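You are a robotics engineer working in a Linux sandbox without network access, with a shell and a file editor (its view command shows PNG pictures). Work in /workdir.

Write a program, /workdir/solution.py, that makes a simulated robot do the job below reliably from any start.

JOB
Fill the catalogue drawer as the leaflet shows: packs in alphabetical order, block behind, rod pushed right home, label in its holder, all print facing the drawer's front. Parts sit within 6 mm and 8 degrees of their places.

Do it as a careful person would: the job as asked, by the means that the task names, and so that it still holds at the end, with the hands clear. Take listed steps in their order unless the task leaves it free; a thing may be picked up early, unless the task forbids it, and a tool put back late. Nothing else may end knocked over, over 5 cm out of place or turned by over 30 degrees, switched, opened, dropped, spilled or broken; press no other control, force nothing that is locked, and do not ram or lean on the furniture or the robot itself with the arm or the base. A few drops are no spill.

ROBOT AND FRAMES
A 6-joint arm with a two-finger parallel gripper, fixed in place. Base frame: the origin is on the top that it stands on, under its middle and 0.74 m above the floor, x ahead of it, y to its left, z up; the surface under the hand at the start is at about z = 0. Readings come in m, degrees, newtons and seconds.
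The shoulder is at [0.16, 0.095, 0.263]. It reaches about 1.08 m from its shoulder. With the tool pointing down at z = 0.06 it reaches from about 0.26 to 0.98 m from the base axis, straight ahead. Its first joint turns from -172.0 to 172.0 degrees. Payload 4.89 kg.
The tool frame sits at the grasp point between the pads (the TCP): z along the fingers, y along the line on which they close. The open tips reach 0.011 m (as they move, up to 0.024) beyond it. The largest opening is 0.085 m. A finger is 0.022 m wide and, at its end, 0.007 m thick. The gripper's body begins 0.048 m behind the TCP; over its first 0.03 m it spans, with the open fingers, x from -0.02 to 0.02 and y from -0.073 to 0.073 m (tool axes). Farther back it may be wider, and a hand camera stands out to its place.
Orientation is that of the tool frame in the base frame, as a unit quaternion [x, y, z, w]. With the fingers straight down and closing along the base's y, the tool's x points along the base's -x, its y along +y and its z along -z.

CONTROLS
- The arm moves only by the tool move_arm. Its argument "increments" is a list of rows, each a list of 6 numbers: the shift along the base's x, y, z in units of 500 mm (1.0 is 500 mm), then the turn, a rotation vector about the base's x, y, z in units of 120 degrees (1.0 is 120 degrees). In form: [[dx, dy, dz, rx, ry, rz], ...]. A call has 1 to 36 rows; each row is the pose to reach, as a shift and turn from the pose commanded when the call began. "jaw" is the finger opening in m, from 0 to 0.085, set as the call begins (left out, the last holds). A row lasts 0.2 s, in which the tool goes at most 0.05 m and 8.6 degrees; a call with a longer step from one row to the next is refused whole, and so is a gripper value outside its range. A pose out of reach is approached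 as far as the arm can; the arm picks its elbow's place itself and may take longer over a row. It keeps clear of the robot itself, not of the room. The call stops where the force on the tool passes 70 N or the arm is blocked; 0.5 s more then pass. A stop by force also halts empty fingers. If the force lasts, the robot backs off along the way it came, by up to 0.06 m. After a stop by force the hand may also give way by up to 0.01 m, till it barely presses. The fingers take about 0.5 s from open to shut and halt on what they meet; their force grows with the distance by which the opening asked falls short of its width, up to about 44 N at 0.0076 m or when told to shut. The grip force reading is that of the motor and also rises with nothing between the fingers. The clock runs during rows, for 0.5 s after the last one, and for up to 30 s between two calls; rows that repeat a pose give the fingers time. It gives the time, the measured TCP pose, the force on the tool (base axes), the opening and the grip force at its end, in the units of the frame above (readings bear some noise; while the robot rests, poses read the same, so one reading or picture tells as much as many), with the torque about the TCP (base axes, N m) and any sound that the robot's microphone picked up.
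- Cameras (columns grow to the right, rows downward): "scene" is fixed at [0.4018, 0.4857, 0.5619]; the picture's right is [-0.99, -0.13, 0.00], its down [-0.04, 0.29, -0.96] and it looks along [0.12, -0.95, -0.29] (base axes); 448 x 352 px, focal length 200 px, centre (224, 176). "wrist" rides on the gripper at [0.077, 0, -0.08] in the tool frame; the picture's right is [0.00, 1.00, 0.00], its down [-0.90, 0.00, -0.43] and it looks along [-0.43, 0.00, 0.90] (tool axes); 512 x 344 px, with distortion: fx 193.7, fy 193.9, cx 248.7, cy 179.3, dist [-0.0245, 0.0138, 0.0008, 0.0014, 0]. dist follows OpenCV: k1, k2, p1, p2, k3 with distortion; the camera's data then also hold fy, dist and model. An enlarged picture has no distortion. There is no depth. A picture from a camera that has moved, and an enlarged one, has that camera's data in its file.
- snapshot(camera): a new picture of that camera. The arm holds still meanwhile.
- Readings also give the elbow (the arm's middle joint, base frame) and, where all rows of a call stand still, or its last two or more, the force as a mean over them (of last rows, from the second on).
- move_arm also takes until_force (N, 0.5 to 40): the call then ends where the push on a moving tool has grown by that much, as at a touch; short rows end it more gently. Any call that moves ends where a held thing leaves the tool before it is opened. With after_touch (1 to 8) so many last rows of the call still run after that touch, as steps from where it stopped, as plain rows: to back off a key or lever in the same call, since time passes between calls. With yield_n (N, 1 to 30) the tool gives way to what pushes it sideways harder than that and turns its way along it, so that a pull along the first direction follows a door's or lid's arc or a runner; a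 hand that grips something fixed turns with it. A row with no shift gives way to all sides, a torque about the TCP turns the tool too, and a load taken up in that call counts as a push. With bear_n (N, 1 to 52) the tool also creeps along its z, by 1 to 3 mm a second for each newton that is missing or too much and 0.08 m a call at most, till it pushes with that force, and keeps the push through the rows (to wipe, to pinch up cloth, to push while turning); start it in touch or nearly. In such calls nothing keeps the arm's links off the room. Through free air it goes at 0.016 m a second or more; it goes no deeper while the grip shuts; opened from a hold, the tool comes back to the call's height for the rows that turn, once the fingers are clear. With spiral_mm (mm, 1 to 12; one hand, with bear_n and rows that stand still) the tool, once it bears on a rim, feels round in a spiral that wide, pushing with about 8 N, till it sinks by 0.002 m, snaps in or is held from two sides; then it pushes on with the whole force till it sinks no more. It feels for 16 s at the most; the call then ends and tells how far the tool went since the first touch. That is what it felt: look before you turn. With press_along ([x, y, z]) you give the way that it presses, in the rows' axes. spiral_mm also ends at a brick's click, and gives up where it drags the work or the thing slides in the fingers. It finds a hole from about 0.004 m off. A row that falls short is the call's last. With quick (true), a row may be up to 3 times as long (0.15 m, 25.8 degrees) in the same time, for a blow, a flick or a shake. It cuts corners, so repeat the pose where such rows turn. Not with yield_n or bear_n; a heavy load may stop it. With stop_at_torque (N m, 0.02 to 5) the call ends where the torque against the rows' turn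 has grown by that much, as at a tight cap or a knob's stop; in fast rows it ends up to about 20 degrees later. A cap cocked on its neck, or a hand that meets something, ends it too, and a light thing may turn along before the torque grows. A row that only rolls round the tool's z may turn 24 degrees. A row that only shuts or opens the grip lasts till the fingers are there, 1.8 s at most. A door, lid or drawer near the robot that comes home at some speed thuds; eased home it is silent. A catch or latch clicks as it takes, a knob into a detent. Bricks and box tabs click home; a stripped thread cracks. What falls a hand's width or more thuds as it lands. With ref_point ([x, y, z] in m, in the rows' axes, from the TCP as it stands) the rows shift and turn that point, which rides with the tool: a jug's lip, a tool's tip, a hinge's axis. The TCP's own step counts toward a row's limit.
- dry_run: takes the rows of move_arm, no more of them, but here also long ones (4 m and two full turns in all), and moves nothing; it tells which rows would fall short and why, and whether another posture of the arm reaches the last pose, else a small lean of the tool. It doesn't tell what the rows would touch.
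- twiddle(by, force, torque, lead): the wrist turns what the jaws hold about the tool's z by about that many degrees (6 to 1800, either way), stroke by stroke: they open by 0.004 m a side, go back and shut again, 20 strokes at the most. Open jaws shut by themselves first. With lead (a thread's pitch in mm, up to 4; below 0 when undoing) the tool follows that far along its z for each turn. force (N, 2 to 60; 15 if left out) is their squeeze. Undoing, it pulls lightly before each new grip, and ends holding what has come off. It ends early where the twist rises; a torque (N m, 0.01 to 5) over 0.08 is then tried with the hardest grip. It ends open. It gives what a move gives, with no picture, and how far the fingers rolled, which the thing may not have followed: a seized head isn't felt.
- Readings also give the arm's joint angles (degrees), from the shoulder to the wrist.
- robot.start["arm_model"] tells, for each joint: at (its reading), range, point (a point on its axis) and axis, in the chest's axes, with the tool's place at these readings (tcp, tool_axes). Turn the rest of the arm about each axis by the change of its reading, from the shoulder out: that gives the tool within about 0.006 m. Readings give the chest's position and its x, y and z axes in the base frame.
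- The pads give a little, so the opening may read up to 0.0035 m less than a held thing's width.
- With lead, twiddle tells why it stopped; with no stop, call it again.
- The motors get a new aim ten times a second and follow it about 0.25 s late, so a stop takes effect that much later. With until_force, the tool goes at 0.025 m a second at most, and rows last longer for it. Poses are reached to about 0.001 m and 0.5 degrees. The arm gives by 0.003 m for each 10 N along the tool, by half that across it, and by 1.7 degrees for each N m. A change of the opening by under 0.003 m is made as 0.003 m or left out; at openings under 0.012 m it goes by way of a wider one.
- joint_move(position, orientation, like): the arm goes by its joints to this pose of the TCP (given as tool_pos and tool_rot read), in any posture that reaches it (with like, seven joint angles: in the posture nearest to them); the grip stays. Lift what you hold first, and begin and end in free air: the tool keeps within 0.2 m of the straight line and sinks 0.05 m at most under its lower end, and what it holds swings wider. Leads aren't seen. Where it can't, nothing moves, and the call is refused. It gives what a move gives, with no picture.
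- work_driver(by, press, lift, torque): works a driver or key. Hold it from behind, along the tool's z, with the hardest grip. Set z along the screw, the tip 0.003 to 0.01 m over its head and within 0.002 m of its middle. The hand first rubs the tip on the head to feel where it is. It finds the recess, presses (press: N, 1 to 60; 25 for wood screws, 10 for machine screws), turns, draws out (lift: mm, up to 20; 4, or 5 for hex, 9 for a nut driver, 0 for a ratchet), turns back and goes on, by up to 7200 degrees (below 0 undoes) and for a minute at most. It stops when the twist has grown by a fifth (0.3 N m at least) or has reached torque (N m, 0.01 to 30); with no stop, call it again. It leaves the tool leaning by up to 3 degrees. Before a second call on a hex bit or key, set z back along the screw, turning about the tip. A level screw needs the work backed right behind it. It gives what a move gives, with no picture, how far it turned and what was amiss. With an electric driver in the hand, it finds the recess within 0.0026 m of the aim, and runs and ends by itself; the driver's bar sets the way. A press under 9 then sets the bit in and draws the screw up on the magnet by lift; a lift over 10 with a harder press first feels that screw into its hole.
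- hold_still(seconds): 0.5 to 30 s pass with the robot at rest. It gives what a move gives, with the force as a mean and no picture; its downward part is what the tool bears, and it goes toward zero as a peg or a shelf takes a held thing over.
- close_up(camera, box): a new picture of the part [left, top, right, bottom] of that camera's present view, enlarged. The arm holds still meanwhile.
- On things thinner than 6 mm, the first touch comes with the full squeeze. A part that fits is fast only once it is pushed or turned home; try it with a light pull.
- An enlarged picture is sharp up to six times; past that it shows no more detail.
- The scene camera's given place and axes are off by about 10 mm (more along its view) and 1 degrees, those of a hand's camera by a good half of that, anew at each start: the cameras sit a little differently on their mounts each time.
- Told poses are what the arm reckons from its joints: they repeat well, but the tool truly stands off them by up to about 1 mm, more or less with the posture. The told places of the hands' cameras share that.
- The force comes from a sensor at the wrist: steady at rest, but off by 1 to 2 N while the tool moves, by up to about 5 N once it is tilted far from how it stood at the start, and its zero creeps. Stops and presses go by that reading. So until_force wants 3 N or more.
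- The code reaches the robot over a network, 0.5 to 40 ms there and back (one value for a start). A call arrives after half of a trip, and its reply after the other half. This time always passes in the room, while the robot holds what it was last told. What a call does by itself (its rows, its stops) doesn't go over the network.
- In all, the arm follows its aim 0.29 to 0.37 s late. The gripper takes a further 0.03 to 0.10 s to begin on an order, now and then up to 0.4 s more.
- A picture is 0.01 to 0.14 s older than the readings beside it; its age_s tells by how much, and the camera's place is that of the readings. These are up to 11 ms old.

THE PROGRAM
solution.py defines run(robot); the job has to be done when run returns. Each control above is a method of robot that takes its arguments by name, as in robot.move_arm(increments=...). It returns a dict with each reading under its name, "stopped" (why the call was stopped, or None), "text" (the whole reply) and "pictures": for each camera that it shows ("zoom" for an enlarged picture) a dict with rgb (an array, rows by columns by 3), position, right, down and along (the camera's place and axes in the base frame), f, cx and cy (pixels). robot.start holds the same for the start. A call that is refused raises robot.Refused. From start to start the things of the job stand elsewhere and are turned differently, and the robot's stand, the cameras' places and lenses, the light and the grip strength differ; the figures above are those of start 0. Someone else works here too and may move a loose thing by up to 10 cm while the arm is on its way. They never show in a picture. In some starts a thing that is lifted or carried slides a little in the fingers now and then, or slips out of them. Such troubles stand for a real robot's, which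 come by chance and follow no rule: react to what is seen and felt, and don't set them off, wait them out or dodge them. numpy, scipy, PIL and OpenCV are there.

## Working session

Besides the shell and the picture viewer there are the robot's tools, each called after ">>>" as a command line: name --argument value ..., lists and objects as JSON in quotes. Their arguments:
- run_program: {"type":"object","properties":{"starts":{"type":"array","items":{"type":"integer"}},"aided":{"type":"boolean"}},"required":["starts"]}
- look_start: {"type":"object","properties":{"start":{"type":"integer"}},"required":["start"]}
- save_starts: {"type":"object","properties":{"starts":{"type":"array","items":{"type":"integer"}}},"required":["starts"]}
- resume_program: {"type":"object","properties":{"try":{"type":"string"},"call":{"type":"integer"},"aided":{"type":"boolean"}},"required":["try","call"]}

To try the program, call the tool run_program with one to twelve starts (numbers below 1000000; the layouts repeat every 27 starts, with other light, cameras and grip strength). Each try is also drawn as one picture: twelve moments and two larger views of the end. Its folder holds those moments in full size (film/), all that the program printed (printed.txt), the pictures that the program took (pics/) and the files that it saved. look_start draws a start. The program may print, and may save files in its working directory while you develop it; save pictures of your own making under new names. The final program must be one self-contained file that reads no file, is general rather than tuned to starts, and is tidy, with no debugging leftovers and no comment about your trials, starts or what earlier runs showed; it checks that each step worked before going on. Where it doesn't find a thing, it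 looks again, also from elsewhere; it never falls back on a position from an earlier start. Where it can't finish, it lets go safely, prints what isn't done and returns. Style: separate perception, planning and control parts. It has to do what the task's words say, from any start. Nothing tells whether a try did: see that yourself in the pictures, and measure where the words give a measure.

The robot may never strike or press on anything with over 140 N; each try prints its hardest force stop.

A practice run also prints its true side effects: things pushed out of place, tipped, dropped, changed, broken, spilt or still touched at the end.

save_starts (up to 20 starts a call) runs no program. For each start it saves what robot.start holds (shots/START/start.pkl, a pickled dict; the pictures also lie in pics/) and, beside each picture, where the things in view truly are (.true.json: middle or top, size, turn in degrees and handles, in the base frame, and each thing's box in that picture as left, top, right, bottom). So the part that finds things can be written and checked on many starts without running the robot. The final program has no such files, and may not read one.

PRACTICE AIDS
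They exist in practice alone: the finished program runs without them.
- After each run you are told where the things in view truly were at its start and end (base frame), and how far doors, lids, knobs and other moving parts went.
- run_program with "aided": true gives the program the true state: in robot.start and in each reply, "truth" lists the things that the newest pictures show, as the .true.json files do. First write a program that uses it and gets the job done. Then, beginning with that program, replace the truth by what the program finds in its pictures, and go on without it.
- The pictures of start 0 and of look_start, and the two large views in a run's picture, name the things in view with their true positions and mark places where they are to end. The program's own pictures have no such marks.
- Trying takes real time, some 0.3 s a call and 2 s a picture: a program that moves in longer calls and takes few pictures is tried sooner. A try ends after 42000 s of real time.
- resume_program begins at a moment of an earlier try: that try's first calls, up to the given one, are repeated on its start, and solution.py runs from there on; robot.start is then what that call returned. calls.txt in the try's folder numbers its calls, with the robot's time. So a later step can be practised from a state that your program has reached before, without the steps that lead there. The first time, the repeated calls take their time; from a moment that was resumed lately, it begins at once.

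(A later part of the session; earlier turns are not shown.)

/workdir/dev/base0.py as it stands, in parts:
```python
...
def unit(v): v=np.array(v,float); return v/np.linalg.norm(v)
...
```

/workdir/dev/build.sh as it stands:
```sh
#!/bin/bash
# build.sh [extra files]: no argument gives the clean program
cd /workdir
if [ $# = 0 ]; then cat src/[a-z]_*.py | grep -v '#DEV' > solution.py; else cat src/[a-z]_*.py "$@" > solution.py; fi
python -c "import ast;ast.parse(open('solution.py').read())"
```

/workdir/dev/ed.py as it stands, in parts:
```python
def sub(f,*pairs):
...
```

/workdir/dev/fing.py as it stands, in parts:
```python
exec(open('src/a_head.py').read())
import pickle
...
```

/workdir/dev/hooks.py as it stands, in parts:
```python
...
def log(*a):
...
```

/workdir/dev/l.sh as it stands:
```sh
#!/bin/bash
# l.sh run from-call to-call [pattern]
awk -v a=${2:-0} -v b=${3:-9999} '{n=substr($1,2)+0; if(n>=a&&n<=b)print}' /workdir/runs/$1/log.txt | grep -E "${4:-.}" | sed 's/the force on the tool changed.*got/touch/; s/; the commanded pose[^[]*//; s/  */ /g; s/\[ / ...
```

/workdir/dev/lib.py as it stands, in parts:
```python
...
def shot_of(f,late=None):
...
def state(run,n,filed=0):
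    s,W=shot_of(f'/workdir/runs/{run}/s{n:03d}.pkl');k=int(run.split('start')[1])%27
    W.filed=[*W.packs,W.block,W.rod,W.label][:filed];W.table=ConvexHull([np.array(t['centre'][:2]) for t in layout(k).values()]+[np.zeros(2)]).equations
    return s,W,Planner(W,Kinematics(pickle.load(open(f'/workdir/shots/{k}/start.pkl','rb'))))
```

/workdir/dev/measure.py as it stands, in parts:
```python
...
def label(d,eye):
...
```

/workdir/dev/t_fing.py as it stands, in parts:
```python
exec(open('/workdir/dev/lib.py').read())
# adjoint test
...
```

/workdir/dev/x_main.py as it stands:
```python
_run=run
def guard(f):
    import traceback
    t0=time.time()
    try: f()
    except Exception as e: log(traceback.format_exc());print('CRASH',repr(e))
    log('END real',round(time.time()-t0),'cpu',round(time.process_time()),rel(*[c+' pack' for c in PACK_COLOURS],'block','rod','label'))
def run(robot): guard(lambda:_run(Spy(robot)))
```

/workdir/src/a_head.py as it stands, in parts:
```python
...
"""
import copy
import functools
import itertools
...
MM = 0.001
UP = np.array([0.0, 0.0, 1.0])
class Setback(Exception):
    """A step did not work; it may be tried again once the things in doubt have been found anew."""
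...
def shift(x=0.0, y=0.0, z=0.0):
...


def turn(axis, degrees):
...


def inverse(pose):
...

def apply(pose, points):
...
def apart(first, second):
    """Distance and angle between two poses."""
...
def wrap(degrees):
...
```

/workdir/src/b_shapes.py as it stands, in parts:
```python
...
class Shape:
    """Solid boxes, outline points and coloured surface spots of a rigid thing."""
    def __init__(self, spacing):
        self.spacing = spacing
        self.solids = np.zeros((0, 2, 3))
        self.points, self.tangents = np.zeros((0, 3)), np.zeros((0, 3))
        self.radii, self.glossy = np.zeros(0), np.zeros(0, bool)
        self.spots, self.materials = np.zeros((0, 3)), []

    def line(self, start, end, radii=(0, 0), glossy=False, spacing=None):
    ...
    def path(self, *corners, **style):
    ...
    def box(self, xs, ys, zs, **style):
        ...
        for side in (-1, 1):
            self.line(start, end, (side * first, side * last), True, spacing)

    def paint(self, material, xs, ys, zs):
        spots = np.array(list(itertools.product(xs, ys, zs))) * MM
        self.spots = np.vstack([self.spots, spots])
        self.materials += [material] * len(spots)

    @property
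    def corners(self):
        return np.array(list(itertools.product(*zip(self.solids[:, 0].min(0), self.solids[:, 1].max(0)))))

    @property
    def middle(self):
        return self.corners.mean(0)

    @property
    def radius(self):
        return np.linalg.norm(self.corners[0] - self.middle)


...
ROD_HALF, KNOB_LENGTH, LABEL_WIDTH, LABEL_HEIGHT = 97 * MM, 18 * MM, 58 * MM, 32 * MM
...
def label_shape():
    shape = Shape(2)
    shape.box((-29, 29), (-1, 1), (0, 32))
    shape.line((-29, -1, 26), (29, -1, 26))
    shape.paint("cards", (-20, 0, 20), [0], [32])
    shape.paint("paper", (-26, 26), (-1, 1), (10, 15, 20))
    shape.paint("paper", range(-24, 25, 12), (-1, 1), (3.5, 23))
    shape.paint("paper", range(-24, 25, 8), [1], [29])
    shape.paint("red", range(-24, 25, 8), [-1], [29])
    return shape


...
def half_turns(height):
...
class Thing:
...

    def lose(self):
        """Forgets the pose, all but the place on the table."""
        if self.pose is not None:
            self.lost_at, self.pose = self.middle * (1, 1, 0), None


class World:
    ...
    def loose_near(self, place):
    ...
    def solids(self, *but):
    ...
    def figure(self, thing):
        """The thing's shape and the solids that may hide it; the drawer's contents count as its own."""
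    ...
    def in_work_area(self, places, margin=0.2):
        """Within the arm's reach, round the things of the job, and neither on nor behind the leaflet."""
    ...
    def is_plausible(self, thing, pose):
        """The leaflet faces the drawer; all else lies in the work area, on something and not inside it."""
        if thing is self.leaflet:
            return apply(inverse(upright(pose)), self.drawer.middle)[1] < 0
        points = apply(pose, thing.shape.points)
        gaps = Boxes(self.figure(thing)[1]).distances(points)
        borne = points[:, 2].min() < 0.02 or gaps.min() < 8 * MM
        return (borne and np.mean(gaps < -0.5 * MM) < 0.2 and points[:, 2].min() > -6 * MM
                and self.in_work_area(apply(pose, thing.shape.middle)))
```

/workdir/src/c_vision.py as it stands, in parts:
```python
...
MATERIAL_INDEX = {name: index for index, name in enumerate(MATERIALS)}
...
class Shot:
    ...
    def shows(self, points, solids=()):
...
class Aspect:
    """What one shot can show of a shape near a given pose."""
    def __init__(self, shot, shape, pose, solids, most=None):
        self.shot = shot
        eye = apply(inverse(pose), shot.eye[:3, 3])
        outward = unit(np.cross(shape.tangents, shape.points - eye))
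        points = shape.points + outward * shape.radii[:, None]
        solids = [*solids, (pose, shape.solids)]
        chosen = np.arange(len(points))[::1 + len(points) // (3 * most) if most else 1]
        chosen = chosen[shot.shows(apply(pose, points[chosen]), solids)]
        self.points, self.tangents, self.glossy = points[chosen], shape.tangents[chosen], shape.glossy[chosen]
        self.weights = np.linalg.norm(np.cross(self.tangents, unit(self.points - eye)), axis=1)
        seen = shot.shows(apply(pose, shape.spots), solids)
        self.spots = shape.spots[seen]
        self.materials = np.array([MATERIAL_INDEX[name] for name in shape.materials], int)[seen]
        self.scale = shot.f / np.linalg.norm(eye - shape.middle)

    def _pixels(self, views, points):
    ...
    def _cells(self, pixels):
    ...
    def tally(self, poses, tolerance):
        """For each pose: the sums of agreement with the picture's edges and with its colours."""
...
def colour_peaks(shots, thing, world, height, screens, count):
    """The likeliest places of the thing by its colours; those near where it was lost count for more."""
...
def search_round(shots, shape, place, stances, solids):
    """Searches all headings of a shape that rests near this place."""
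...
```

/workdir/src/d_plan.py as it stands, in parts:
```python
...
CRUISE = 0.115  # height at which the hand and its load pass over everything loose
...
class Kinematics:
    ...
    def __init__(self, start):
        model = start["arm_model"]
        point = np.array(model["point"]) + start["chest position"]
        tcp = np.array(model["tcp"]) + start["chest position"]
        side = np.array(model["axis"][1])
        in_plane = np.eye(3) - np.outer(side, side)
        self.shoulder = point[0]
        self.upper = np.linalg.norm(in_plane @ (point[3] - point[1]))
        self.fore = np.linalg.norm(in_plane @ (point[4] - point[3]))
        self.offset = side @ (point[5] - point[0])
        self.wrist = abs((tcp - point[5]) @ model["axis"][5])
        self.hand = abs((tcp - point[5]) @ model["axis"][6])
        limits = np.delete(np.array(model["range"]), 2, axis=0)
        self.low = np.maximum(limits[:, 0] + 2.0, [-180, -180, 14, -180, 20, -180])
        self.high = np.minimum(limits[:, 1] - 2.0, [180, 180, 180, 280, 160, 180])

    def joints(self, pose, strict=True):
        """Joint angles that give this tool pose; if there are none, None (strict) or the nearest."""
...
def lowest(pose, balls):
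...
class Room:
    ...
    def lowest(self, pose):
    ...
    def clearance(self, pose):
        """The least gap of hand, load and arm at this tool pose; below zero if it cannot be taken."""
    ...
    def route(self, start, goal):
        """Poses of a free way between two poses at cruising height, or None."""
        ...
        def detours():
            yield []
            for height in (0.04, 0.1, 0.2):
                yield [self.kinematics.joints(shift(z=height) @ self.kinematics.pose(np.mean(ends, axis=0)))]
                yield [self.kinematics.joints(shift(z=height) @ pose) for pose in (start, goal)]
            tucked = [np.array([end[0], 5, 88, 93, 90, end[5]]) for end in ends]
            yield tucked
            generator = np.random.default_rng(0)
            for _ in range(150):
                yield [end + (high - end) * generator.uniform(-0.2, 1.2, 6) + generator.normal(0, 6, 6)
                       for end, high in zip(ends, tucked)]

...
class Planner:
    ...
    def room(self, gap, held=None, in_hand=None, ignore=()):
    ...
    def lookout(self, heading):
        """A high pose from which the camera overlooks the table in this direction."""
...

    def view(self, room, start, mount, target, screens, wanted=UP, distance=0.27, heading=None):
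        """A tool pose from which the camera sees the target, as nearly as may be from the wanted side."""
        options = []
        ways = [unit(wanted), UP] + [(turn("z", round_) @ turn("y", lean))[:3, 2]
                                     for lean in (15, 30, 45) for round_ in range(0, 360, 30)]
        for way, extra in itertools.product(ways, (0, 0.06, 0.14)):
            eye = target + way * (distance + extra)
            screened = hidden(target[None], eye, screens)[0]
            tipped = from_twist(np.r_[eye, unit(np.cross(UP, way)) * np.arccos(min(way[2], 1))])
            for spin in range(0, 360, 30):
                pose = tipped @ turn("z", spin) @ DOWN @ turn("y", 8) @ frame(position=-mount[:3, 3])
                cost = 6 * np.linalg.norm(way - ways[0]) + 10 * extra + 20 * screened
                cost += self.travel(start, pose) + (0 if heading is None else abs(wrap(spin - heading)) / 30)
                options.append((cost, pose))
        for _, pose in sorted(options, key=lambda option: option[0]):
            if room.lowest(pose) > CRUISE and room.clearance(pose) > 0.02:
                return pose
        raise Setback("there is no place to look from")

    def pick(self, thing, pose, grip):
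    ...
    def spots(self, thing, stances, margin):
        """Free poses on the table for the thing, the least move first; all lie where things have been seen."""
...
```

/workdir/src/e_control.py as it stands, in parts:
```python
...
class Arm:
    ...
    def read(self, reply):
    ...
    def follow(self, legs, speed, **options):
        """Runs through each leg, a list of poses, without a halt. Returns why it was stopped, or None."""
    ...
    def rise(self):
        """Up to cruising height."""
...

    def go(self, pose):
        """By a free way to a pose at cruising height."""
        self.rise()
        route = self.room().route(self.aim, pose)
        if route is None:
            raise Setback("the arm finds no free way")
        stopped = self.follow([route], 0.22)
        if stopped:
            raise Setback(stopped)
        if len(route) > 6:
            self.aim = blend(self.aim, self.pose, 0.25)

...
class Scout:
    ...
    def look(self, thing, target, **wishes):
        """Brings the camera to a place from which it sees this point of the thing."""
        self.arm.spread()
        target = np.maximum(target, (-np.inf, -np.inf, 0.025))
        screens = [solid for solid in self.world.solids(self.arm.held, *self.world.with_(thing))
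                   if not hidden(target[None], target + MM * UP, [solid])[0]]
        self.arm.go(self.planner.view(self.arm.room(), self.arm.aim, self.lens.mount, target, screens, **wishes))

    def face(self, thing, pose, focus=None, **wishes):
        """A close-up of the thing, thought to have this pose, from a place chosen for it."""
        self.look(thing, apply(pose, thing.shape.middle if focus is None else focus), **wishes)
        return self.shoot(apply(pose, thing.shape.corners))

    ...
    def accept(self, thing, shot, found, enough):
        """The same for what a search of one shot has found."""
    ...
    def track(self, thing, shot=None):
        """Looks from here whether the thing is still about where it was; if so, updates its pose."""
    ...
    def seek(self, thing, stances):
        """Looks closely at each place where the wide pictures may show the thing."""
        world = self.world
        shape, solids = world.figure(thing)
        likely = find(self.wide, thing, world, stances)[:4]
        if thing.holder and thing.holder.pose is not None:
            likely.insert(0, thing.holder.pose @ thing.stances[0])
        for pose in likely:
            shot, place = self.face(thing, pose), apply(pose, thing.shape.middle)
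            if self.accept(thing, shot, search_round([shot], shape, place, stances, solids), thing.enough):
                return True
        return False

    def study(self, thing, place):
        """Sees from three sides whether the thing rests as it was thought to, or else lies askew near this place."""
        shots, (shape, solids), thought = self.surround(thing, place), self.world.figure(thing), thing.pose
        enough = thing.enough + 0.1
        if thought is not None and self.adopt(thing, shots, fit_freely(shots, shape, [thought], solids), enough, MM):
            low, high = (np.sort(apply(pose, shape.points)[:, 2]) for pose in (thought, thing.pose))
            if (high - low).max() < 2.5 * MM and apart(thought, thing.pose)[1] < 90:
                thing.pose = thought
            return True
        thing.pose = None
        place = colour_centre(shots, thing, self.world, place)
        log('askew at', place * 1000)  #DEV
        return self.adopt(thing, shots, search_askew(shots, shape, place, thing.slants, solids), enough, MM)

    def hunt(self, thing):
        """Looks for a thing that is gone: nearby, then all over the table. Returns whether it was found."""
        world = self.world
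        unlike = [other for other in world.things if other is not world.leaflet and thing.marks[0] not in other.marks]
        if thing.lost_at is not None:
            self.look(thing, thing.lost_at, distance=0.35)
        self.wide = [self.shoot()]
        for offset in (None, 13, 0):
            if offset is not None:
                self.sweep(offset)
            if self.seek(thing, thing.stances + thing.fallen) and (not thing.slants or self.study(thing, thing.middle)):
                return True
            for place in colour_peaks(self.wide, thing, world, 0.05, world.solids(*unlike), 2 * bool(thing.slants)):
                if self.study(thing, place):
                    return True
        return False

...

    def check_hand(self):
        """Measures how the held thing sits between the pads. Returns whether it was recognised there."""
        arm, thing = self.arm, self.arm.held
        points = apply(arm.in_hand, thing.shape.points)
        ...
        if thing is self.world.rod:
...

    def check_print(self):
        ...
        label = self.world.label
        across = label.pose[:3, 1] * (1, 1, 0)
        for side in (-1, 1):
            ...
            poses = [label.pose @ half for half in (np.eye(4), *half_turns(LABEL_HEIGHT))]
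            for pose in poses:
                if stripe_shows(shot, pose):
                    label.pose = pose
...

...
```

View /tmp/m.jpg

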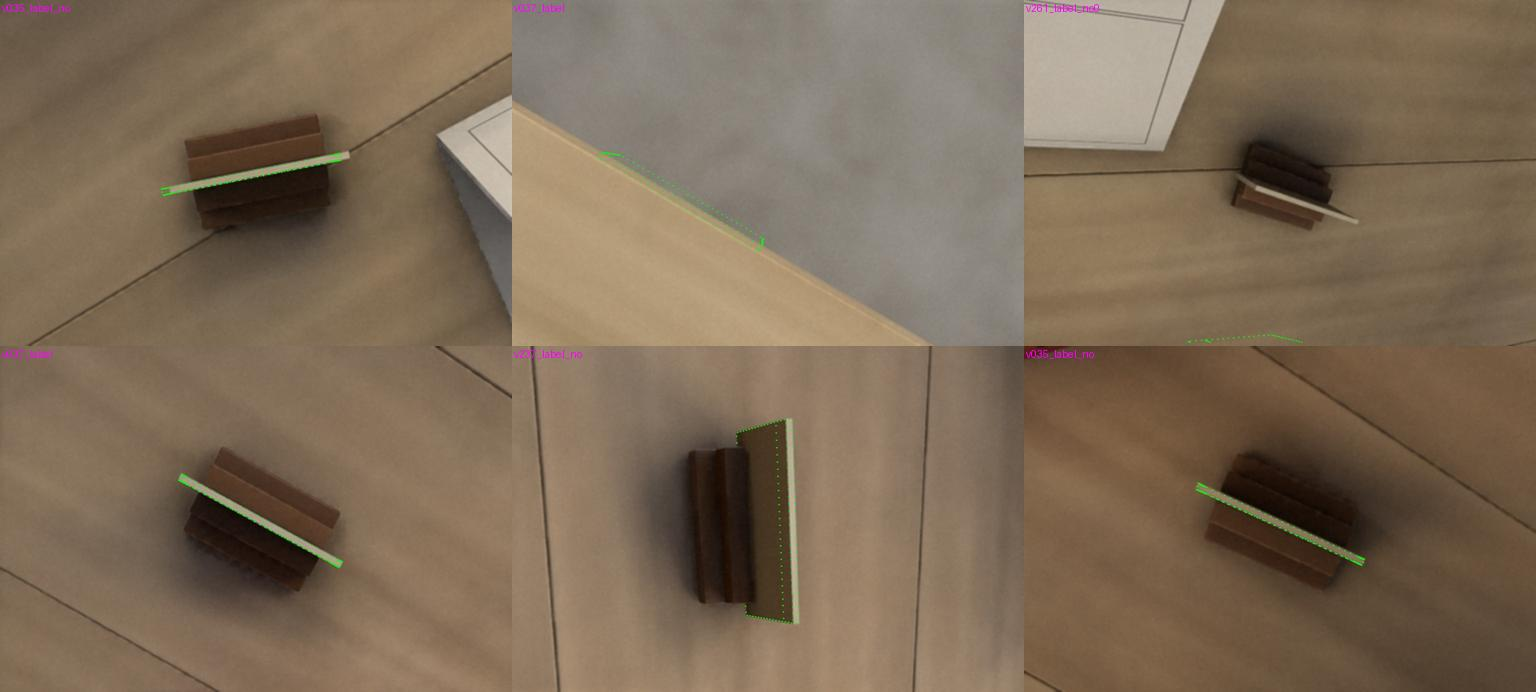

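```bash
cd /workdir && cat > dev/t_lab2.py <<'EOF'
exec(open('/workdir/dev/lib.py').read())
rows=[]
for run in sorted(glob.glob('/workdir/runs/0[234]*')):
    if not os.path.exists(run+'/log.txt'): continue
    L=open(run+'/log.txt').read()
    for m in re.finditer(r'\[(\d+) \d+\] (accept|REJECT) label (\[[^\]]*\]) \[([^\]]*)\] (\S+) T\[([^\]]*)\] y(\S+) t0',L):
        n=int(m[1]);p=np.array(m[4].split(),float);T=np.array(m[6].split(),float)
        if np.linalg.norm(p-T)>5 or abs(T[2]-22)>1: continue
        try: s,W=shot_of(f'{run}/s{n:03d}.pkl')
        except Exception as e: continue
        s.lens.offset=s.d['offset']
        yaw=float(m[5]);yaw+=180*(abs(wrap(yaw-float(m[7])))>90)
        P=shift(*p[:2]/1000,.006)@turn('z',yaw);sh,so=W.figure(W.label)
        a=Aspect(s,sh,P,so);e,c=a.tally(P[None],0)
        eye=unit(apply(inverse(P),s.eye[:3,3])-sh.middle)
        cells=a._cells(a._pixels((inverse(s.eye)@P)[None],a.spots));tone=(s.tone-s.lens.table_tone)[cells][0]
        f=lambda k:np.median(tone[a.materials==MATERIAL_INDEX[k]],0).round(2) if (a.materials==MATERIAL_INDEX[k]).any() else ''
        rows.append((eye[1],f"{run[-12:]} {n} {m[2][0]} ey {eye[1]:.2f} E {e[0]/(a.weights.sum()+4):.2f} C {c[0]/max(1,len(a.spots)):.2f} n{len(a.spots)} top {f('cards')} face {f('paper')} red {f('red')}"))
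for r in sorted(rows): print(r[1].replace('  ',' '))
EOF
python dev/t_lab2.py
```

```text
/022_start11 275 a ey -0.48 E 0.85 C 0.89 n22 top [ 0.19 -0.1  0.1 ] face [ 0.26 -0.09 0.13] red [-0.5  0.8  0.07]
s/024_start9 241 a ey -0.48 E 0.68 C 0.95 n22 top [ 0.31 -0.07 0.08] face [ 0.4 -0.08 0.12] red [-0.39 0.82 0.06]
044_start111 303 a ey -0.48 E 0.75 C 0.87 n22 top [ 0.14 -0.05 0.08] face [ 0.2 -0.06 0.1 ] red [-0.59 0.84 0.06]
s/026_start9 2 a ey -0.48 E 0.70 C 0.95 n22 top [ 0.31 -0.07 0.08] face [ 0.39 -0.08 0.12] red [-0.4  0.82 0.06]
s/027_start9 2 a ey -0.48 E 0.70 C 0.95 n22 top [ 0.31 -0.07 0.08] face [ 0.39 -0.08 0.12] red [-0.4  0.82 0.06]
s/028_start9 2 a ey -0.48 E 0.70 C 0.95 n22 top [ 0.31 -0.07 0.08] face [ 0.39 -0.08 0.12] red [-0.4  0.82 0.06]
s/025_start9 19 a ey -0.48 E 0.78 C 0.95 n22 top [ 0.29 -0.07 0.08] face [ 0.36 -0.08 0.12] red [-0.41 0.83 0.08]
044_start104 247 a ey -0.48 E 0.84 C 0.95 n21 top [ 0.25 -0.09 0.1 ] face [ 0.29 -0.08 0.11] red [-0.46 0.8  0.07]
044_start102 269 a ey -0.48 E 0.86 C 1.00 n21 top [ 0.16 -0.07 0.06] face [ 0.27 -0.08 0.12] red [-0.51 0.82 0.08]
s/036_start6 356 a ey -0.48 E 0.84 C 1.00 n21 top [ 0.18 -0.08 0.08] face [ 0.23 -0.09 0.12] red [-0.55 0.8  0.08]
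/036_start14 433 a ey -0.47 E 0.71 C 0.94 n23 top [ 0.37 -0.09 0.09] face [ 0.42 -0.1  0.15] red [-0.33 0.78 0.11]
044_start111 305 a ey -0.03 E 0.68 C 0.42 n26 top [ 0.06 -0.07 0.07] face [-0.12 -0.  0.1 ] red [-0.02 -0.02 0.08]
044_start102 271 a ey -0.01 E 0.65 C 0.52 n33 top [ 0.18 -0.07 0.07] face [ 0.01 -0.04 0.09] red [-0.05 -0.05 0.12]
/022_start11 277 a ey -0.01 E 0.75 C 0.58 n31 top [ 0.22 -0.1  0.11] face [-0.01 -0.08 0.13] red [ 0.04 -0.08 0.13]
044_start104 249 a ey -0.01 E 0.76 C 0.65 n36 top [ 0.21 -0.09 0.09] face [ 0.09 -0.08 0.11] red [-0.11 -0.05 0.08]
s/028_start9 4 a ey -0.01 E 0.81 C 0.48 n38 top [ 0.21 -0.08 0.08] face [ 0.01 -0.06 0.07] red [-0.16 -0.05 0.07]
s/026_start9 4 a ey -0.00 E 0.72 C 0.49 n40 top [ 0.22 -0.08 0.07] face [ 0.01 -0.06 0.08] red [ 0.09 -0.06 0.08]
s/024_start2 37 a ey -0.00 E 0.77 C 0.73 n40 top [-0.03 -0.08 0.1 ] face [-0.25 -0.08 0.1 ] red [-0.38 -0.08 0.1 ]
s/020_start8 42 a ey -0.00 E 0.73 C 0.57 n42 top [ 0.21 -0.08 0.07] face [ 0.11 -0.08 0.09] red [-0.07 -0.07 0.08]
s/025_start9 21 a ey -0.00 E 0.79 C 0.44 n42 top [ 0.22 -0.07 0.07] face [ 0.06 -0.06 0.07] red [-0.05 -0.05 0.06]
s/027_start9 4 a ey -0.00 E 0.63 C 0.47 n42 top [ 0.21 -0.08 0.08] face [ 0.05 -0.07 0.08] red [ 0.05 -0.07 0.08]
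s/024_start9 243 a ey -0.00 E 0.64 C 0.52 n42 top [ 0.31 -0.07 0.07] face [ 0.22 -0.06 0.09] red [ 0.23 -0.05 0.08]
/023_start11 34 a ey -0.00 E 0.80 C 0.63 n42 top [ 0.15 -0.1  0.1 ] face [-0.05 -0.09 0.1 ] red [-0.29 -0.07 0.08]
s/020_start3 34 a ey -0.00 E 0.76 C 0.46 n44 top [ 0.09 -0.06 0.06] face [-0.01 -0.07 0.07] red [-0.28 -0.04 0.06]
044_start104 34 a ey -0.00 E 0.78 C 0.68 n44 top [ 0.26 -0.09 0.09] face [ 0.11 -0.08 0.11] red [-0.03 -0.07 0.08]
044_start102 261 a ey -0.00 E 0.67 C 0.50 n44 top [ 0.23 -0.08 0.08] face [ 0.06 -0.07 0.08] red [-0.15 -0.03 0.06]
/024_start22 35 a ey -0.00 E 0.70 C 0.68 n44 top [ 0.03 -0.07 0.09] face [-0.1 -0.07 0.1 ] red [-0.31 -0.06 0.1 ]
s/023_start0 38 a ey -0.00 E 0.66 C 0.61 n44 top [ 0.17 -0.08 0.09] face [ 0.08 -0.07 0.09] red [-0.13 -0.07 0.09]
/023_start22 35 a ey -0.00 E 0.73 C 0.69 n44 top [ 0.02 -0.08 0.1 ] face [-0.09 -0.07 0.1 ] red [-0.35 -0.06 0.1 ]
s/022_start1 34 a ey -0.00 E 0.80 C 0.49 n44 top [ 0.25 -0.08 0.07] face [ 0.1 -0.07 0.08] red [-0.11 -0.05 0.05]
044_start111 35 R ey -0.00 E 0.70 C 0.41 n44 top [ 0.12 -0.07 0.07] face [-0.06 -0.07 0.07] red [-0.22 -0.05 0.04]
s/036_start5 50 a ey -0.00 E 0.77 C 0.45 n44 top [ 0.3 -0.09 0.07] face [ 0.14 -0.07 0.08] red [-0.12 -0.05 0.05]
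s/021_start7 34 a ey 0.00 E 0.67 C 0.60 n44 top [ 0.25 -0.09 0.07] face [ 0.11 -0.08 0.08] red [ 0.14 -0.08 0.09]
s/023_start9 37 a ey 0.00 E 0.63 C 0.41 n44 top [ 0.34 -0.07 0.08] face [ 0.1 -0.07 0.07] red [ 0.19 -0.07 0.09]
044_start111 261 R ey 0.00 E 0.52 C 0.45 n44 top [ 0.04 -0.09 0.08] face [-0.27 -0.07 0.07] red [-0.05 -0.08 0.09]
044_start106 35 R ey 0.00 E 0.52 C 0.42 n44 top [ 0.24 -0.08 0.07] face [ 0.03 -0.07 0.07] red [ 0.19 -0.07 0.08]
s/022_start0 36 a ey 0.00 E 0.57 C 0.56 n44 top [ 0.2 -0.08 0.09] face [-0.02 -0.07 0.09] red [ 0.07 -0.07 0.09]
/024_start13 36 R ey 0.00 E 0.51 C 0.36 n44 top [ 0.23 -0.09 0.05] face [-0.12 -0.07 0.06] red [ 0.21 -0.08 0.07]
/022_start11 34 a ey 0.00 E 0.78 C 0.71 n44 top [ 0.15 -0.09 0.1 ] face [-0.01 -0.09 0.12] red [-0.05 -0.08 0.11]
s/021_start8 38 a ey 0.00 E 0.62 C 0.72 n44 top [ 0.2 -0.09 0.09] face [-0.04 -0.08 0.11] red [ 0.06 -0.09 0.11]
s/021_start3 34 a ey 0.00 E 0.64 C 0.38 n44 top [ 0.1 -0.07 0.06] face [-0.07 -0.06 0.07] red [ 0.07 -0.07 0.08]
044_start102 239 a ey 0.00 E 0.66 C 0.42 n42 top [ 0.2 -0.07 0.08] face [ 0.03 -0.07 0.08] red [ 0.12 -0.07 0.08]
s/024_start9 35 a ey 0.00 E 0.62 C 0.42 n42 top [ 0.22 -0.07 0.07] face [ 0.07 -0.06 0.07] red [ 0.08 -0.07 0.08]
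s/022_start9 37 a ey 0.00 E 0.61 C 0.32 n42 top [ 0.33 -0.07 0.07] face [ 0.09 -0.05 0.06] red [ 0.28 -0.06 0.08]
044_start102 248 R ey 0.00 E 0.65 C 0.45 n42 top [ 0.15 -0.07 0.08] face [-0.06 -0.06 0.07] red [-0.03 -0.07 0.08]
044_start106 275 R ey 0.00 E 0.68 C 0.36 n42 top [ 0.32 -0.08 0.07] face [ 0.12 -0.07 0.07] red [ 0.18 -0.07 0.07]
044_start102 37 a ey 0.00 E 0.69 C 0.40 n42 top [ 0.17 -0.07 0.08] face [-0.13 -0.07 0.07] red [ 0.09 -0.07 0.09]
044_start106 255 a ey 0.00 E 0.63 C 0.39 n40 top [ 0.28 -0.08 0.07] face [-0.06 -0.07 0.06] red [ 0.23 -0.08 0.08]
s/020_start7 34 a ey 0.00 E 0.63 C 0.53 n40 top [ 0.25 -0.08 0.07] face [-0.01 -0.08 0.08] red [ 0.13 -0.08 0.08]
044_start106 240 R ey 0.00 E 0.55 C 0.45 n40 top [ 0.28 -0.08 0.08] face [-0.02 -0.07 0.07] red [ 0.2 -0.08 0.09]
044_start111 294 a ey 0.00 E 0.61 C 0.55 n40 top [ 0.14 -0.07 0.07] face [-0.06 -0.07 0.09] red [ 0.01 -0.06 0.08]
/036_start14 437 a ey 0.03 E 0.66 C 0.22 n31 top [ 0.35 -0.09 0.09] face [-0.52 0.02 -0.09] red [ 0.26 -0.06 0.09]
s/036_start6 358 a ey 0.03 E 0.65 C 0.46 n26 top [ 0.12 -0.08 0.08] face [-0.53 -0.05 0.09] red 
/036_start14 435 a ey 0.03 E 0.64 C 0.18 n31 top [ 0.37 -0.09 0.09] face [-0.74 0.07 -0.13] red [ 0.33 -0.06 0.1 ]
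044_start102 237 R ey 0.48 E 0.73 C 0.15 n21 top [ 0.25 -0.07 0.07] face [-0.8  0.1 -0.18] red 
```

```bash
cd /workdir && dev/l.sh 044_start102 254 262; ls runs/044_start102/s25*.pkl runs/044_start102/s26*.pkl; cat > /tmp/t.py <<'EOF'
exec(open('/workdir/dev/lib.py').read())
for n in (250,252,254,256,258,259):
    try: s,W,P=state('044_start102',n,7)
    except Exception as e: continue
    R=P.room(.085);K=P.kinematics
    print(n,s.tool[:3,3],K.joints(s.tool,False),K.joints(s.tool) is None,R.clearance(s.tool),R.lowest(s.tool),[R.route(s.tool,P.lookout(h)) is not None for h in (0,-78)])
print(K.low,K.high)
EOF
python /tmp/t.py
```

```text
[254 608] REJECT label [0.01 0.01 0.01] [253.26 -3.31 1. ] 82.9 [-0. 1. -0.] T[157. -400. 22.] y-177.0 t0
[256 612] REJECT label [0.03 0.01 0. ] [-11.41 -182.56 22. ] 106.6 T[157. -400. 22.] y-177.0 t0
[258 615] SETBACK the arm finds no free way
[261 620] accept label [0.41 0.36 0.15] [152.85 -398.75 22. ] -177.4 T[157. -400. 22.] y-177.0 t0
runs/044_start102/s250.pkl
runs/044_start102/s252.pkl
runs/044_start102/s254.pkl
runs/044_start102/s256.pkl
runs/044_start102/s258.pkl
runs/044_start102/s259.pkl
runs/044_start102/s261.pkl
runs/044_start102/s263.pkl
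runs/044_start102/s265.pkl
runs/044_start102/s267.pkl
runs/044_start102/s269.pkl
250 [ 0.07 -0.25  0.15] [-88.97  -3.09 146.57 126.26 123.08 -84.78] False 0.044749491853478686 0.12198621092360871 [True, True]
252 [0.32 0.09 0.2 ] [ -2.39 -21.06 143.8  118.83  97.35 -62.06] False 0.07347591160066748 0.1887524352639337 [True, True]
254 [0.28 0.09 0.2 ] [ -2.91 -31.34 148.47 113.37  97.32 -62.58] False 0.05496792856671011 0.18867268463316955 [True, True]
256 [ 0.02 -0.18  0.2 ] [-129.62  -43.17  152.13  104.81  102.26 -160.1 ] False 0.02955732878822417 0.18061400246505555 [True, False]
258 [ 0.07 -0.23  0.21] [-100.68  -36.29  153.48  124.58  108.8   -71.15] False 0.023110303050680042 0.18771957027071018 [True, True]
259 [ 0.07 -0.23  0.21] [-100.68  -36.29  153.48  124.58  108.8   -71.15] False 0.023110303050680042 0.18771957027071018 [True, True]
[-168.  -93.   14.  -64.   20. -173.] [168. 110. 162. 271. 160. 173.]
```

```bash
cd /workdir && cat > /tmp/e.py <<'EOF'
exec(open('dev/ed.py').read())
sub('src/a_head.py',('import copy\n','import contextlib\nimport copy\n'))
sub('src/b_shapes.py',
('''        self.spots, self.materials = np.zeros((0, 3)), []
''','''        self.spots, self.materials, self.is_sheet = np.zeros((0, 3)), [], False
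'''),
('''    shape = Shape(2)
    shape.box((-29, 29), (-1, 1), (0, 32))
''','''    shape = Shape(2)
    shape.is_sheet = True
    shape.box((-29, 29), (-1, 1), (0, 32))
'''),
('shape.paint("cards", (-20, 0, 20), [0], [32])','shape.paint("cards", range(-26, 27, 13), [0], [32])'),
('''    def lose(self):
        """Forgets''','''    @property
    def is_in_holder(self):
        if self.holder is None or self.holder.pose is None:
            return False
        distance, angle = apart(self.pose, self.holder.pose @ self.stances[0])
        return distance < 8 * MM and abs(angle - 90) > 85

    def lose(self):
        """Forgets'''),
('''        borne = points[:, 2].min() < 0.02 or gaps.min() < 8 * MM
''','''        borne = points[:, 2].min() < 4.5 * MM or gaps.min() < 8 * MM or thing.holder and thing.holder.pose is None
'''),
)
sub('src/c_vision.py',
('''        seen = shot.shows(apply(pose, shape.spots), solids)
''','''        seen = shot.shows(apply(pose, shape.spots), solids)
        if shape.is_sheet and abs(unit(eye - shape.middle)[1]) < 0.15:
            seen &= shape.spots[:, 1] == 0
'''))
sub('src/d_plan.py',
('[180, 180, 180, 280, 160, 180]','[120, 180, 180, 280, 160, 180]'),
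('np.array([end[0], 5, 88, 93, 90, end[5]])','np.array([np.clip(end[0], -70, 90), 5, 88, 93, 90, end[5]])'),
('''        """A tool pose from which the camera sees the target, as nearly as may be from the wanted side."""''',
 '''        """Tool poses from which the camera sees the target, those nearest to the wanted side first."""'''),
('def view(self','def views(self'),
('''        for _, pose in sorted(options, key=lambda option: option[0]):
            if room.lowest(pose) > CRUISE and room.clearance(pose) > 0.02:
                return pose
        raise Setback("there is no place to look from")
''','''        return (pose for _, pose in sorted(options, key=lambda option: option[0])
                if room.lowest(pose) > CRUISE and room.clearance(pose) > 0.02)
'''),
)
sub('src/e_control.py',
(('    def go(self, pose):','        stopped = self.follow([route]'),
'''    def go(self, *poses):
        """To the first of these poses at cruising height to which there is a free way."""
        self.rise()
        route = next(filter(None, (self.room().route(self.aim, pose) for pose in poses)), None)
        if route is None:
            raise Setback("the arm finds no free way")
'''),
('''        self.arm.go(self.planner.view(self.arm.room(), self.arm.aim, self.lens.mount, target, screens, **wishes))
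''','''        views = self.planner.views(self.arm.room(), self.arm.aim, self.lens.mount, target, screens, **wishes)
        self.arm.go(*itertools.islice(views, 8))
'''),
('''        self.look(thing, apply(pose, thing.shape.middle if focus''','''        if thing.shape.is_sheet:
            wishes = {"wanted": UP - 0.55 * pose[:3, 1] * (1, 1, 0), "distance": 0.25}
        self.look(thing, apply(pose, thing.shape.middle if focus'''),
(('''            likely.insert(0, thing''','''    def study('''),
'''            likely[:0] = [thing.holder.pose @ turn("z", heading) @ thing.stances[0] for heading in (0, 180)]
        for pose in likely:
            with contextlib.suppress(Setback):
                shot, place = self.face(thing, pose), apply(pose, thing.shape.middle)
                found = search_round([shot], shape, place, stances, solids)
                if self.accept(thing, shot, found, thing.enough) and self.verify(thing):
                    return True
        return False

    def verify(self, thing):
        """One view does not tell whether a loose thing lies level; more views do."""
        return not thing.slants or thing.is_in_holder or self.study(thing, thing.middle)

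'''),
(('''            if self.seek(thing, thing.stances + thing.fallen)''','''    def check_hand('''),
'''            if self.seek(thing, thing.stances + thing.fallen):
                return True
            for place in colour_peaks(self.wide, thing, world, 0.05, world.solids(*unlike), 2 * bool(thing.slants)):
                with contextlib.suppress(Setback):
                    if self.study(thing, place):
                        return True
        return False

    def locate(self, thing):
        """Finds the thing anew, and those that have moved with it or that it has struck."""
        if thing.pose is not None:
            thing.lost_at = thing.middle * (1, 1, 0)
            if self.track(thing, self.face(thing, thing.pose)) and self.verify(thing):
                return
        if thing is not self.world.drawer:
            thing.pose = None
        gone = [thing]
        for other in self.world.loose_near(thing.lost_at) if thing.lost_at is not None else ():
            if not self.track(other, self.face(other, other.pose)):
                other.lose()
                gone.insert(0 if other is thing.holder else len(gone), other)
        if thing not in [other for other in gone if self.hunt(other)]:
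            raise Setback(f"the {thing.name} is not to be found", thing)

'''),
(('''        across = label.pose[:3, 1] * (1, 1, 0)''','''            for pose in poses:
                if stripe'''),
'''        for side in (label.pose, label.pose @ turn("z", 180)):
            shot = self.face(label, side)
            self.track(label, shot)
            poses = [label.pose @ half for half in (np.eye(4), *half_turns(LABEL_HEIGHT))]
'''),
)
EOF
python /tmp/e.py; python dev/t_lab2.py | awk '{print $7*(0.25+0.75*$9), $5}' | sort -n | head -8 | tr '\n' ';'
cat > dev/t_route.py <<'EOF'
exec(open('/workdir/dev/lib.py').read())
import sys
rng=np.random.default_rng(1);bad=0;N=0;t0=time.time()
for run in ('044_start102','044_start106'):
    s,W,P=state(run,int(sorted(glob.glob(f'/workdir/runs/{run}/s2[45]*.pkl'))[0][-7:-4]),7);R=P.room(.085);cur=P.lookout(0);mount=s.lens.mount
    for i in range(120):
        tg=np.array([rng.uniform(-.15,.6),rng.uniform(-.5,.6),.025])
        if not W.in_work_area(tg): continue
        V=list(itertools.islice(P.views(R,cur,mount,tg,[],wanted=(turn('z',rng.uniform(0,360))@turn('y',28))[:3,2]),8));N+=1
        for j,v in enumerate(V):
            if R.route(cur,v): cur=v;break
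        else: j=99
        if j: print(run,j,len(V),tg,P.kinematics.joints(cur,False))
        if not R.route(cur,P.lookout(rng.choice([-78,0,78]))): print('no way out',P.kinematics.joints(cur,False))
print(N,time.time()-t0)
EOF
python dev/t_route.py
```

```text
0.30295 0.48;0.451875 -0.01;0.51 0.00;0.52 0.00;0.52 0.00;0.52845 0.00;0.5456 0.00;0.55 0.00;044_start102 99 0 [ 0.08 -0.03  0.03] [-23.   -12.14 100.77  93.79  79.13  66.86]
044_start102 99 0 [-0.03 -0.09  0.03] [-51.77  -1.76 137.03 103.51  79.24 -26.46]
044_start102 99 0 [-0.02 -0.06  0.03] [-51.77  -1.76 137.03 103.51  79.24 -26.46]
044_start102 99 0 [ 0.05 -0.04  0.03] [-51.77  -1.76 137.03 103.51  79.24 -26.46]
044_start102 99 0 [-0.01 -0.07  0.03] [ -81.34   -5.77  150.62  137.02  123.48 -110.35]
044_start102 99 0 [-0.13 -0.01  0.03] [-33.37   4.54 136.41 115.    65.12  19.91]
044_start102 99 0 [-0.12 -0.03  0.03] [-78.05  -5.59 152.22 155.29  92.39  71.24]
044_start102 99 0 [ 0.01 -0.04  0.03] [-90.21  22.91 110.81 155.56 109.51 144.  ]
044_start102 99 0 [-0.11 -0.08  0.03] [ -9.72  16.72 115.98 105.17  71.35 -16.05]
044_start102 99 0 [ 0.04 -0.06  0.03] [ -9.72  16.72 115.98 105.17  71.35 -16.05]
044_start102 99 0 [-0.09 -0.2   0.03] [-88.98  14.62 119.72 103.99  72.72  -4.99]
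044_start102 99 0 [0.03 0.04 0.03] [101.24   5.09 129.13 102.96  71.4   36.37]
044_start106 1 8 [-0.06  0.56  0.03] [ 61.61  41.37  89.94 158.78  94.59 -87.55]
044_start106 2 8 [0.46 0.01 0.03] [-51.39  14.43 126.53 164.79 111.64 -84.15]
044_start106 2 8 [0.44 0.05 0.03] [-45.69  12.48 126.47 154.98 119.86 -78.41]
044_start106 6 8 [ 0.03 -0.18  0.03] [-20.63 -23.39 150.93 111.3   68.35 158.08]
143 54.79150342941284
```

```bash
cd /workdir && cat > dev/db.sh <<'EOF'
#!/bin/bash
cd /workdir; dev/build.sh dev/hooks.py dev/x_main.py "$@"; sed -i 's/range(15, -1, -1)/range(6, -1, -1)/' solution.py
EOF
cat > dev/o.sh <<'EOF'
#!/bin/bash
# o.sh NNN: overview of a batch
cd /workdir; for d in runs/$1_*; do r=$(basename $d); echo "== $r"; dev/l.sh $r 0 9999 'SETBACK|CHAOS|Error|askew|DRAG|SHORT' | cut -c1-100 | uniq -f2 -c | sed 's/^ *1 //' | head -${2:-14}; grep END $d/log.txt | sed 's/ y0.0 t0//g; s/  */ /g; s/\[ /[/g'; done
EOF
chmod +x dev/*.sh; dev/db.sh
```

```text
(no output)
```

>>> run_program --starts '[106,108,109,110,113,116,118,120]' --aided true

```text
start 106: the program ran to its end; ended at 583 s after 256 calls; force stops 0; side effects: none; picture: runs/045_start106/film.png
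truly, at the start (base frame, m): oak catalogue drawer middle [0.319, 0.449, 0.048], turned -123.0 degrees; red card pack middle [0.289, 0.169, 0.046], turned -115.0 degrees; yellow card pack middle [0.099, 0.885, 0.046], turned -106.0 degrees; green card pack middle [0.43, 0.741, 0.046], turned -108.0 degrees; blue card pack middle [0.147, 0.712, 0.046], turned -57.0 degrees; purple card pack middle [0.244, 0.867, 0.046], turned 106.0 degrees; follower block middle [0.328, 0.636, 0.048], turned -175.0 degrees; brass card rod middle [0.106, 0.282, 0.02], turned -23.0 degrees; drawer label middle [0.453, 0.141, 0.022], turned -110.0 degrees
truly, at the end (base frame, m): oak catalogue drawer middle [0.321, 0.448, 0.048], turned -123.0 degrees; red card pack middle [0.283, 0.472, 0.052], turned -123.0 degrees; yellow card pack middle [0.303, 0.458, 0.052], turned -123.0 degrees; green card pack middle [0.324, 0.445, 0.052], turned -123.0 degrees; blue card pack middle [0.344, 0.432, 0.052], turned -123.0 degrees; purple card pack middle [0.364, 0.42, 0.052], turned -123.0 degrees; follower block middle [0.385, 0.407, 0.054], turned 57.0 degrees; brass card rod middle [0.322, 0.447, 0.017], turned -123.0 degrees; drawer label middle [0.254, 0.49, 0.081], turned -123.0 degrees; rod rest middle [0.107, 0.281, 0.012], turned -113.0 degrees; catalogue leaflet middle [0.58, 0.407, 0.133], turned -93.0 degrees
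The drawer is filled.

start 108: the program ran to its end; ended at 932 s after 428 calls; force stops 0; side effects: none; picture: runs/045_start108/film.png
truly, at the start (base frame, m): oak catalogue drawer middle [0.544, -0.336, 0.048], turned -92.0 degrees; red card pack middle [0.288, -0.414, 0.046], turned -53.0 degrees; yellow card pack middle [0.765, -0.104, 0.046], turned 139.0 degrees; green card pack middle [0.744, -0.415, 0.046], turned -21.0 degrees; blue card pack middle [0.766, -0.223, 0.046], turned 147.0 degrees; purple card pack middle [0.955, -0.332, 0.046], turned -156.0 degrees; follower block middle [0.779, -0.309, 0.048], turned 177.0 degrees; brass card rod middle [0.254, -0.103, 0.02], turned -85.0 degrees; drawer label middle [0.151, -0.313, 0.022], turned -149.0 degrees
truly, at the end (base frame, m): oak catalogue drawer middle [0.549, -0.336, 0.048], turned -92.0 degrees; red card pack middle [0.504, -0.335, 0.052], turned -92.0 degrees; yellow card pack middle [0.528, -0.336, 0.052], turned -92.0 degrees; green card pack middle [0.552, -0.336, 0.052], turned -92.0 degrees; blue card pack middle [0.576, -0.338, 0.052], turned -92.0 degrees; purple card pack middle [0.603, -0.338, 0.052], turned -92.0 degrees; follower block middle [0.627, -0.338, 0.054], turned -92.0 degrees; drawer label middle [0.151, -0.313, 0.022], turned -149.0 degrees
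Gave up because the arm fell short. Not done: inserting the label, seating the label, putting the drawer back, the last check.

start 109: the program ran to its end; ended at 782 s after 352 calls; force stops 0; side effects: none; picture: runs/045_start109/film.png
truly, at the start (base frame, m): oak catalogue drawer middle [0.293, 0.511, 0.048], turned 8.0 degrees; red card pack middle [0.317, 0.22, 0.046], turned -64.0 degrees; yellow card pack middle [0.197, 0.859, 0.046], turned -7.0 degrees; green card pack middle [0.409, 0.775, 0.046], turned -78.0 degrees; blue card pack middle [0.106, 0.659, 0.046], turned -111.0 degrees; purple card pack middle [0.327, 0.892, 0.046], turned -97.0 degrees; follower block middle [0.271, 0.741, 0.048], turned -85.0 degrees; brass card rod middle [0.173, 0.178, 0.02], turned -34.0 degrees; drawer label middle [0.497, 0.12, 0.022], turned -89.0 degrees; rod rest middle [0.173, 0.178, 0.012], turned -124.0 degrees; catalogue leaflet middle [0.576, 0.387, 0.133], turned -84.0 degrees
truly, at the end (base frame, m): oak catalogue drawer middle [0.292, 0.514, 0.048], turned 8.0 degrees; red card pack middle [0.299, 0.469, 0.052], turned 8.0 degrees; yellow card pack middle [0.294, 0.492, 0.052], turned 8.0 degrees; green card pack middle [0.293, 0.516, 0.052], turned 8.0 degrees; blue card pack middle [0.289, 0.542, 0.052], turned 8.0 degrees; purple card pack middle [0.285, 0.566, 0.052], turned 8.0 degrees; follower block middle [0.282, 0.59, 0.054], turned 8.0 degrees; brass card rod middle [0.292, 0.515, 0.017], turned -175.0 degrees; drawer label middle [0.303, 0.435, 0.081], turned 8.0 degrees; catalogue leaflet middle [0.576, 0.387, 0.133], turned -84.0 degrees; rod rest middle [0.174, 0.18, 0.012], turned -124.0 degrees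; slotted label stand middle [0.497, 0.12, 0.007], turned -89.0 degrees
The drawer is filled.

start 110: the program ran to its end; ended at 551 s after 239 calls; force stops 0; side effects: none; picture: runs/045_start110/film.png
truly, at the start (base frame, m): oak catalogue drawer middle [0.547, -0.306, 0.048], turned 124.0 degrees; red card pack middle [0.351, -0.339, 0.046], turned -123.0 degrees; yellow card pack middle [0.898, -0.101, 0.046], turned -121.0 degrees; green card pack middle [0.833, -0.442, 0.046], turned 10.0 degrees; blue card pack middle [0.782, -0.228, 0.046], turned 163.0 degrees; purple card pack middle [0.913, -0.356, 0.046], turned -155.0 degrees; follower block middle [0.755, -0.328, 0.048], turned -137.0 degrees; brass card rod middle [0.38, -0.117, 0.02], turned -62.0 degrees; drawer label middle [0.106, -0.279, 0.022], turned 162.0 degrees; slotted label stand middle [0.106, -0.279, 0.007], turned 162.0 degrees; catalogue leaflet middle [0.524, -0.601, 0.133], turned 178.0 degrees
truly, at the end (base frame, m): oak catalogue drawer middle [0.545, -0.308, 0.048], turned 124.0 degrees; red card pack middle [0.582, -0.284, 0.052], turned 123.0 degrees; yellow card pack middle [0.561, -0.297, 0.052], turned 123.0 degrees; green card pack middle [0.541, -0.311, 0.052], turned 123.0 degrees; blue card pack middle [0.52, -0.324, 0.052], turned 123.0 degrees; purple card pack middle [0.499, -0.338, 0.052], turned 124.0 degrees; follower block middle [0.479, -0.352, 0.054], turned 124.0 degrees; brass card rod middle [0.544, -0.308, 0.017], turned 123.0 degrees; drawer label middle [0.611, -0.263, 0.081], turned 123.0 degrees; rod rest middle [0.379, -0.118, 0.012], turned -152.0 degrees; catalogue leaflet middle [0.524, -0.601, 0.133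], turned 178.0 degrees
The drawer is filled.

start 113: the program ran to its end; ended at 885 s after 382 calls; force stops 0; side effects: none; picture: runs/045_start113/film.png
truly, at the start (base frame, m): oak catalogue drawer middle [0.33, 0.431, 0.048], turned 92.0 degrees; red card pack middle [0.268, 0.101, 0.046], turned -82.0 degrees; yellow card pack middle [0.23, 0.744, 0.046], turned 92.0 degrees; green card pack middle [0.4, 0.654, 0.046], turned -101.0 degrees; blue card pack middle [0.22, 0.558, 0.046], turned 165.0 degrees; purple card pack middle [0.281, 0.826, 0.046], turned 90.0 degrees; follower block middle [0.323, 0.611, 0.048], turned -83.0 degrees; brass card rod middle [0.154, 0.182, 0.02], turned -38.0 degrees; drawer label middle [0.476, 0.1, 0.022], turned -72.0 degrees
truly, at the end (base frame, m): oak catalogue drawer middle [0.332, 0.43, 0.048], turned 93.0 degrees; red card pack middle [0.377, 0.432, 0.052], turned 93.0 degrees; yellow card pack middle [0.353, 0.431, 0.052], turned 93.0 degrees; green card pack middle [0.329, 0.429, 0.052], turned 93.0 degrees; blue card pack middle [0.302, 0.428, 0.052], turned 93.0 degrees; purple card pack middle [0.277, 0.426, 0.052], turned 93.0 degrees; follower block middle [0.253, 0.425, 0.054], turned -87.0 degrees; brass card rod middle [0.331, 0.43, 0.017], turned -87.0 degrees; drawer label middle [0.412, 0.434, 0.081], turned 93.0 degrees; catalogue leaflet middle [0.59, 0.491, 0.133], turned -103.0 degrees; slotted label stand middle [0.476, 0.1, 0.007], turned -72.0 degrees
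The drawer is filled.

start 116: the program ran to its end; ended at 769 s after 341 calls; force stops 0; side effects: none; picture: runs/045_start116/film.png
truly, at the start (base frame, m): oak catalogue drawer middle [0.57, -0.305, 0.048], turned -153.0 degrees; red card pack middle [0.261, -0.335, 0.046], turned -85.0 degrees; yellow card pack middle [0.801, -0.155, 0.046], turned 170.0 degrees; green card pack middle [0.776, -0.409, 0.046], turned -5.0 degrees; blue card pack middle [0.727, -0.097, 0.046], turned -177.0 degrees; purple card pack middle [0.924, -0.263, 0.046], turned 88.0 degrees; follower block middle [0.809, -0.294, 0.048], turned 145.0 degrees; brass card rod middle [0.208, -0.181, 0.02], turned -120.0 degrees; drawer label middle [0.142, -0.287, 0.022], turned 166.0 degrees
truly, at the end (base frame, m): oak catalogue drawer middle [0.571, -0.308, 0.048], turned -153.0 degrees; red card pack middle [0.55, -0.266, 0.052], turned -153.0 degrees; yellow card pack middle [0.561, -0.288, 0.052], turned -153.0 degrees; green card pack middle [0.573, -0.31, 0.052], turned -153.0 degrees; blue card pack middle [0.582, -0.332, 0.052], turned -153.0 degrees; purple card pack middle [0.595, -0.354, 0.052], turned -153.0 degrees; follower block middle [0.605, -0.376, 0.054], turned -153.0 degrees; brass card rod middle [0.572, -0.308, 0.017], turned -154.0 degrees; drawer label middle [0.536, -0.236, 0.081], turned -154.0 degrees; rod rest middle [0.207, -0.18, 0.012], turned 150.0 degrees; catalogue leaflet middle [0.541, -0.594, 0.133], turned -179.0 degrees
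The drawer is filled.

start 118: the program ran to its end; ended at 386 s after 128 calls; force stops 0; side effects: none; picture: runs/045_start118/film.png
truly, at the start (base frame, m): oak catalogue drawer middle [0.218, 0.546, 0.048], turned 54.0 degrees; red card pack middle [0.363, 0.322, 0.046], turned -34.0 degrees; yellow card pack middle [0.056, 0.863, 0.046], turned -71.0 degrees; green card pack middle [0.343, 0.743, 0.046], turned -57.0 degrees; blue card pack middle [0.045, 0.695, 0.046], turned -82.0 degrees; purple card pack middle [0.207, 0.952, 0.046], turned 156.0 degrees; follower block middle [0.149, 0.782, 0.048], turned -115.0 degrees; brass card rod middle [0.135, 0.22, 0.02], turned 7.0 degrees; drawer label middle [0.394, 0.226, 0.022], turned -110.0 degrees; rod rest middle [0.135, 0.22, 0.012], turned -83.0 degrees
truly, at the end (base frame, m): oak catalogue drawer middle [0.218, 0.545, 0.048], turned 54.0 degrees; red card pack middle [0.256, 0.517, 0.052], turned 54.0 degrees; yellow card pack middle [0.237, 0.532, 0.052], turned 54.0 degrees; green card pack middle [0.216, 0.547, 0.052], turned 54.0 degrees; blue card pack middle [0.045, 0.695, 0.046], turned -82.0 degrees; purple card pack middle [0.207, 0.952, 0.046], turned 156.0 degrees; follower block middle [0.149, 0.782, 0.048], turned -115.0 degrees; brass card rod middle [0.135, 0.22, 0.02], turned 7.0 degrees
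Gave up because the arm fell short. Not done: filing the blue pack, filing the purple pack, filing the block, starting the rod, threading the rod, pushing the rod home, closing up the packs, inserting the label, seating the label, putting the drawer back, the last check.

start 120: the program ran to its end; ended at 828 s after 356 calls; force stops 1, the hardest at 80 N; side effects: none; picture: runs/045_start120/film.png
truly, at the start (base frame, m): oak catalogue drawer middle [0.445, 0.037, 0.048], turned -102.0 degrees; red card pack middle [0.329, -0.151, 0.046], turned -108.0 degrees; yellow card pack middle [0.549, 0.373, 0.046], turned -165.0 degrees; green card pack middle [0.728, 0.064, 0.046], turned -112.0 degrees; blue card pack middle [0.576, 0.285, 0.046], turned -126.0 degrees; purple card pack middle [0.752, 0.291, 0.046], turned 142.0 degrees; follower block middle [0.643, 0.177, 0.048], turned -42.0 degrees; brass card rod middle [0.199, -0.13, 0.005], turned -36.0 degrees; slotted label stand middle [0.172, -0.284, 0.007], turned -116.0 degrees; catalogue leaflet middle [0.78, -0.112, 0.133], turned -137.0 degrees
truly, at the end (base frame, m): oak catalogue drawer middle [0.445, 0.035, 0.048], turned -103.0 degrees; red card pack middle [0.4, 0.044, 0.052], turned -103.0 degrees; yellow card pack middle [0.424, 0.041, 0.052], turned -103.0 degrees; green card pack middle [0.447, 0.035, 0.052], turned -103.0 degrees; blue card pack middle [0.471, 0.03, 0.052], turned -103.0 degrees; purple card pack middle [0.499, 0.024, 0.052], turned -103.0 degrees; follower block middle [0.523, 0.019, 0.054], turned 77.0 degrees; brass card rod middle [0.446, 0.036, 0.017], turned -102.0 degrees; drawer label middle [0.367, 0.053, 0.081], turned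 -102.0 degrees; rod rest middle [0.163, -0.092, 0.012], turned -135.0 degrees
The drawer is filled.
```

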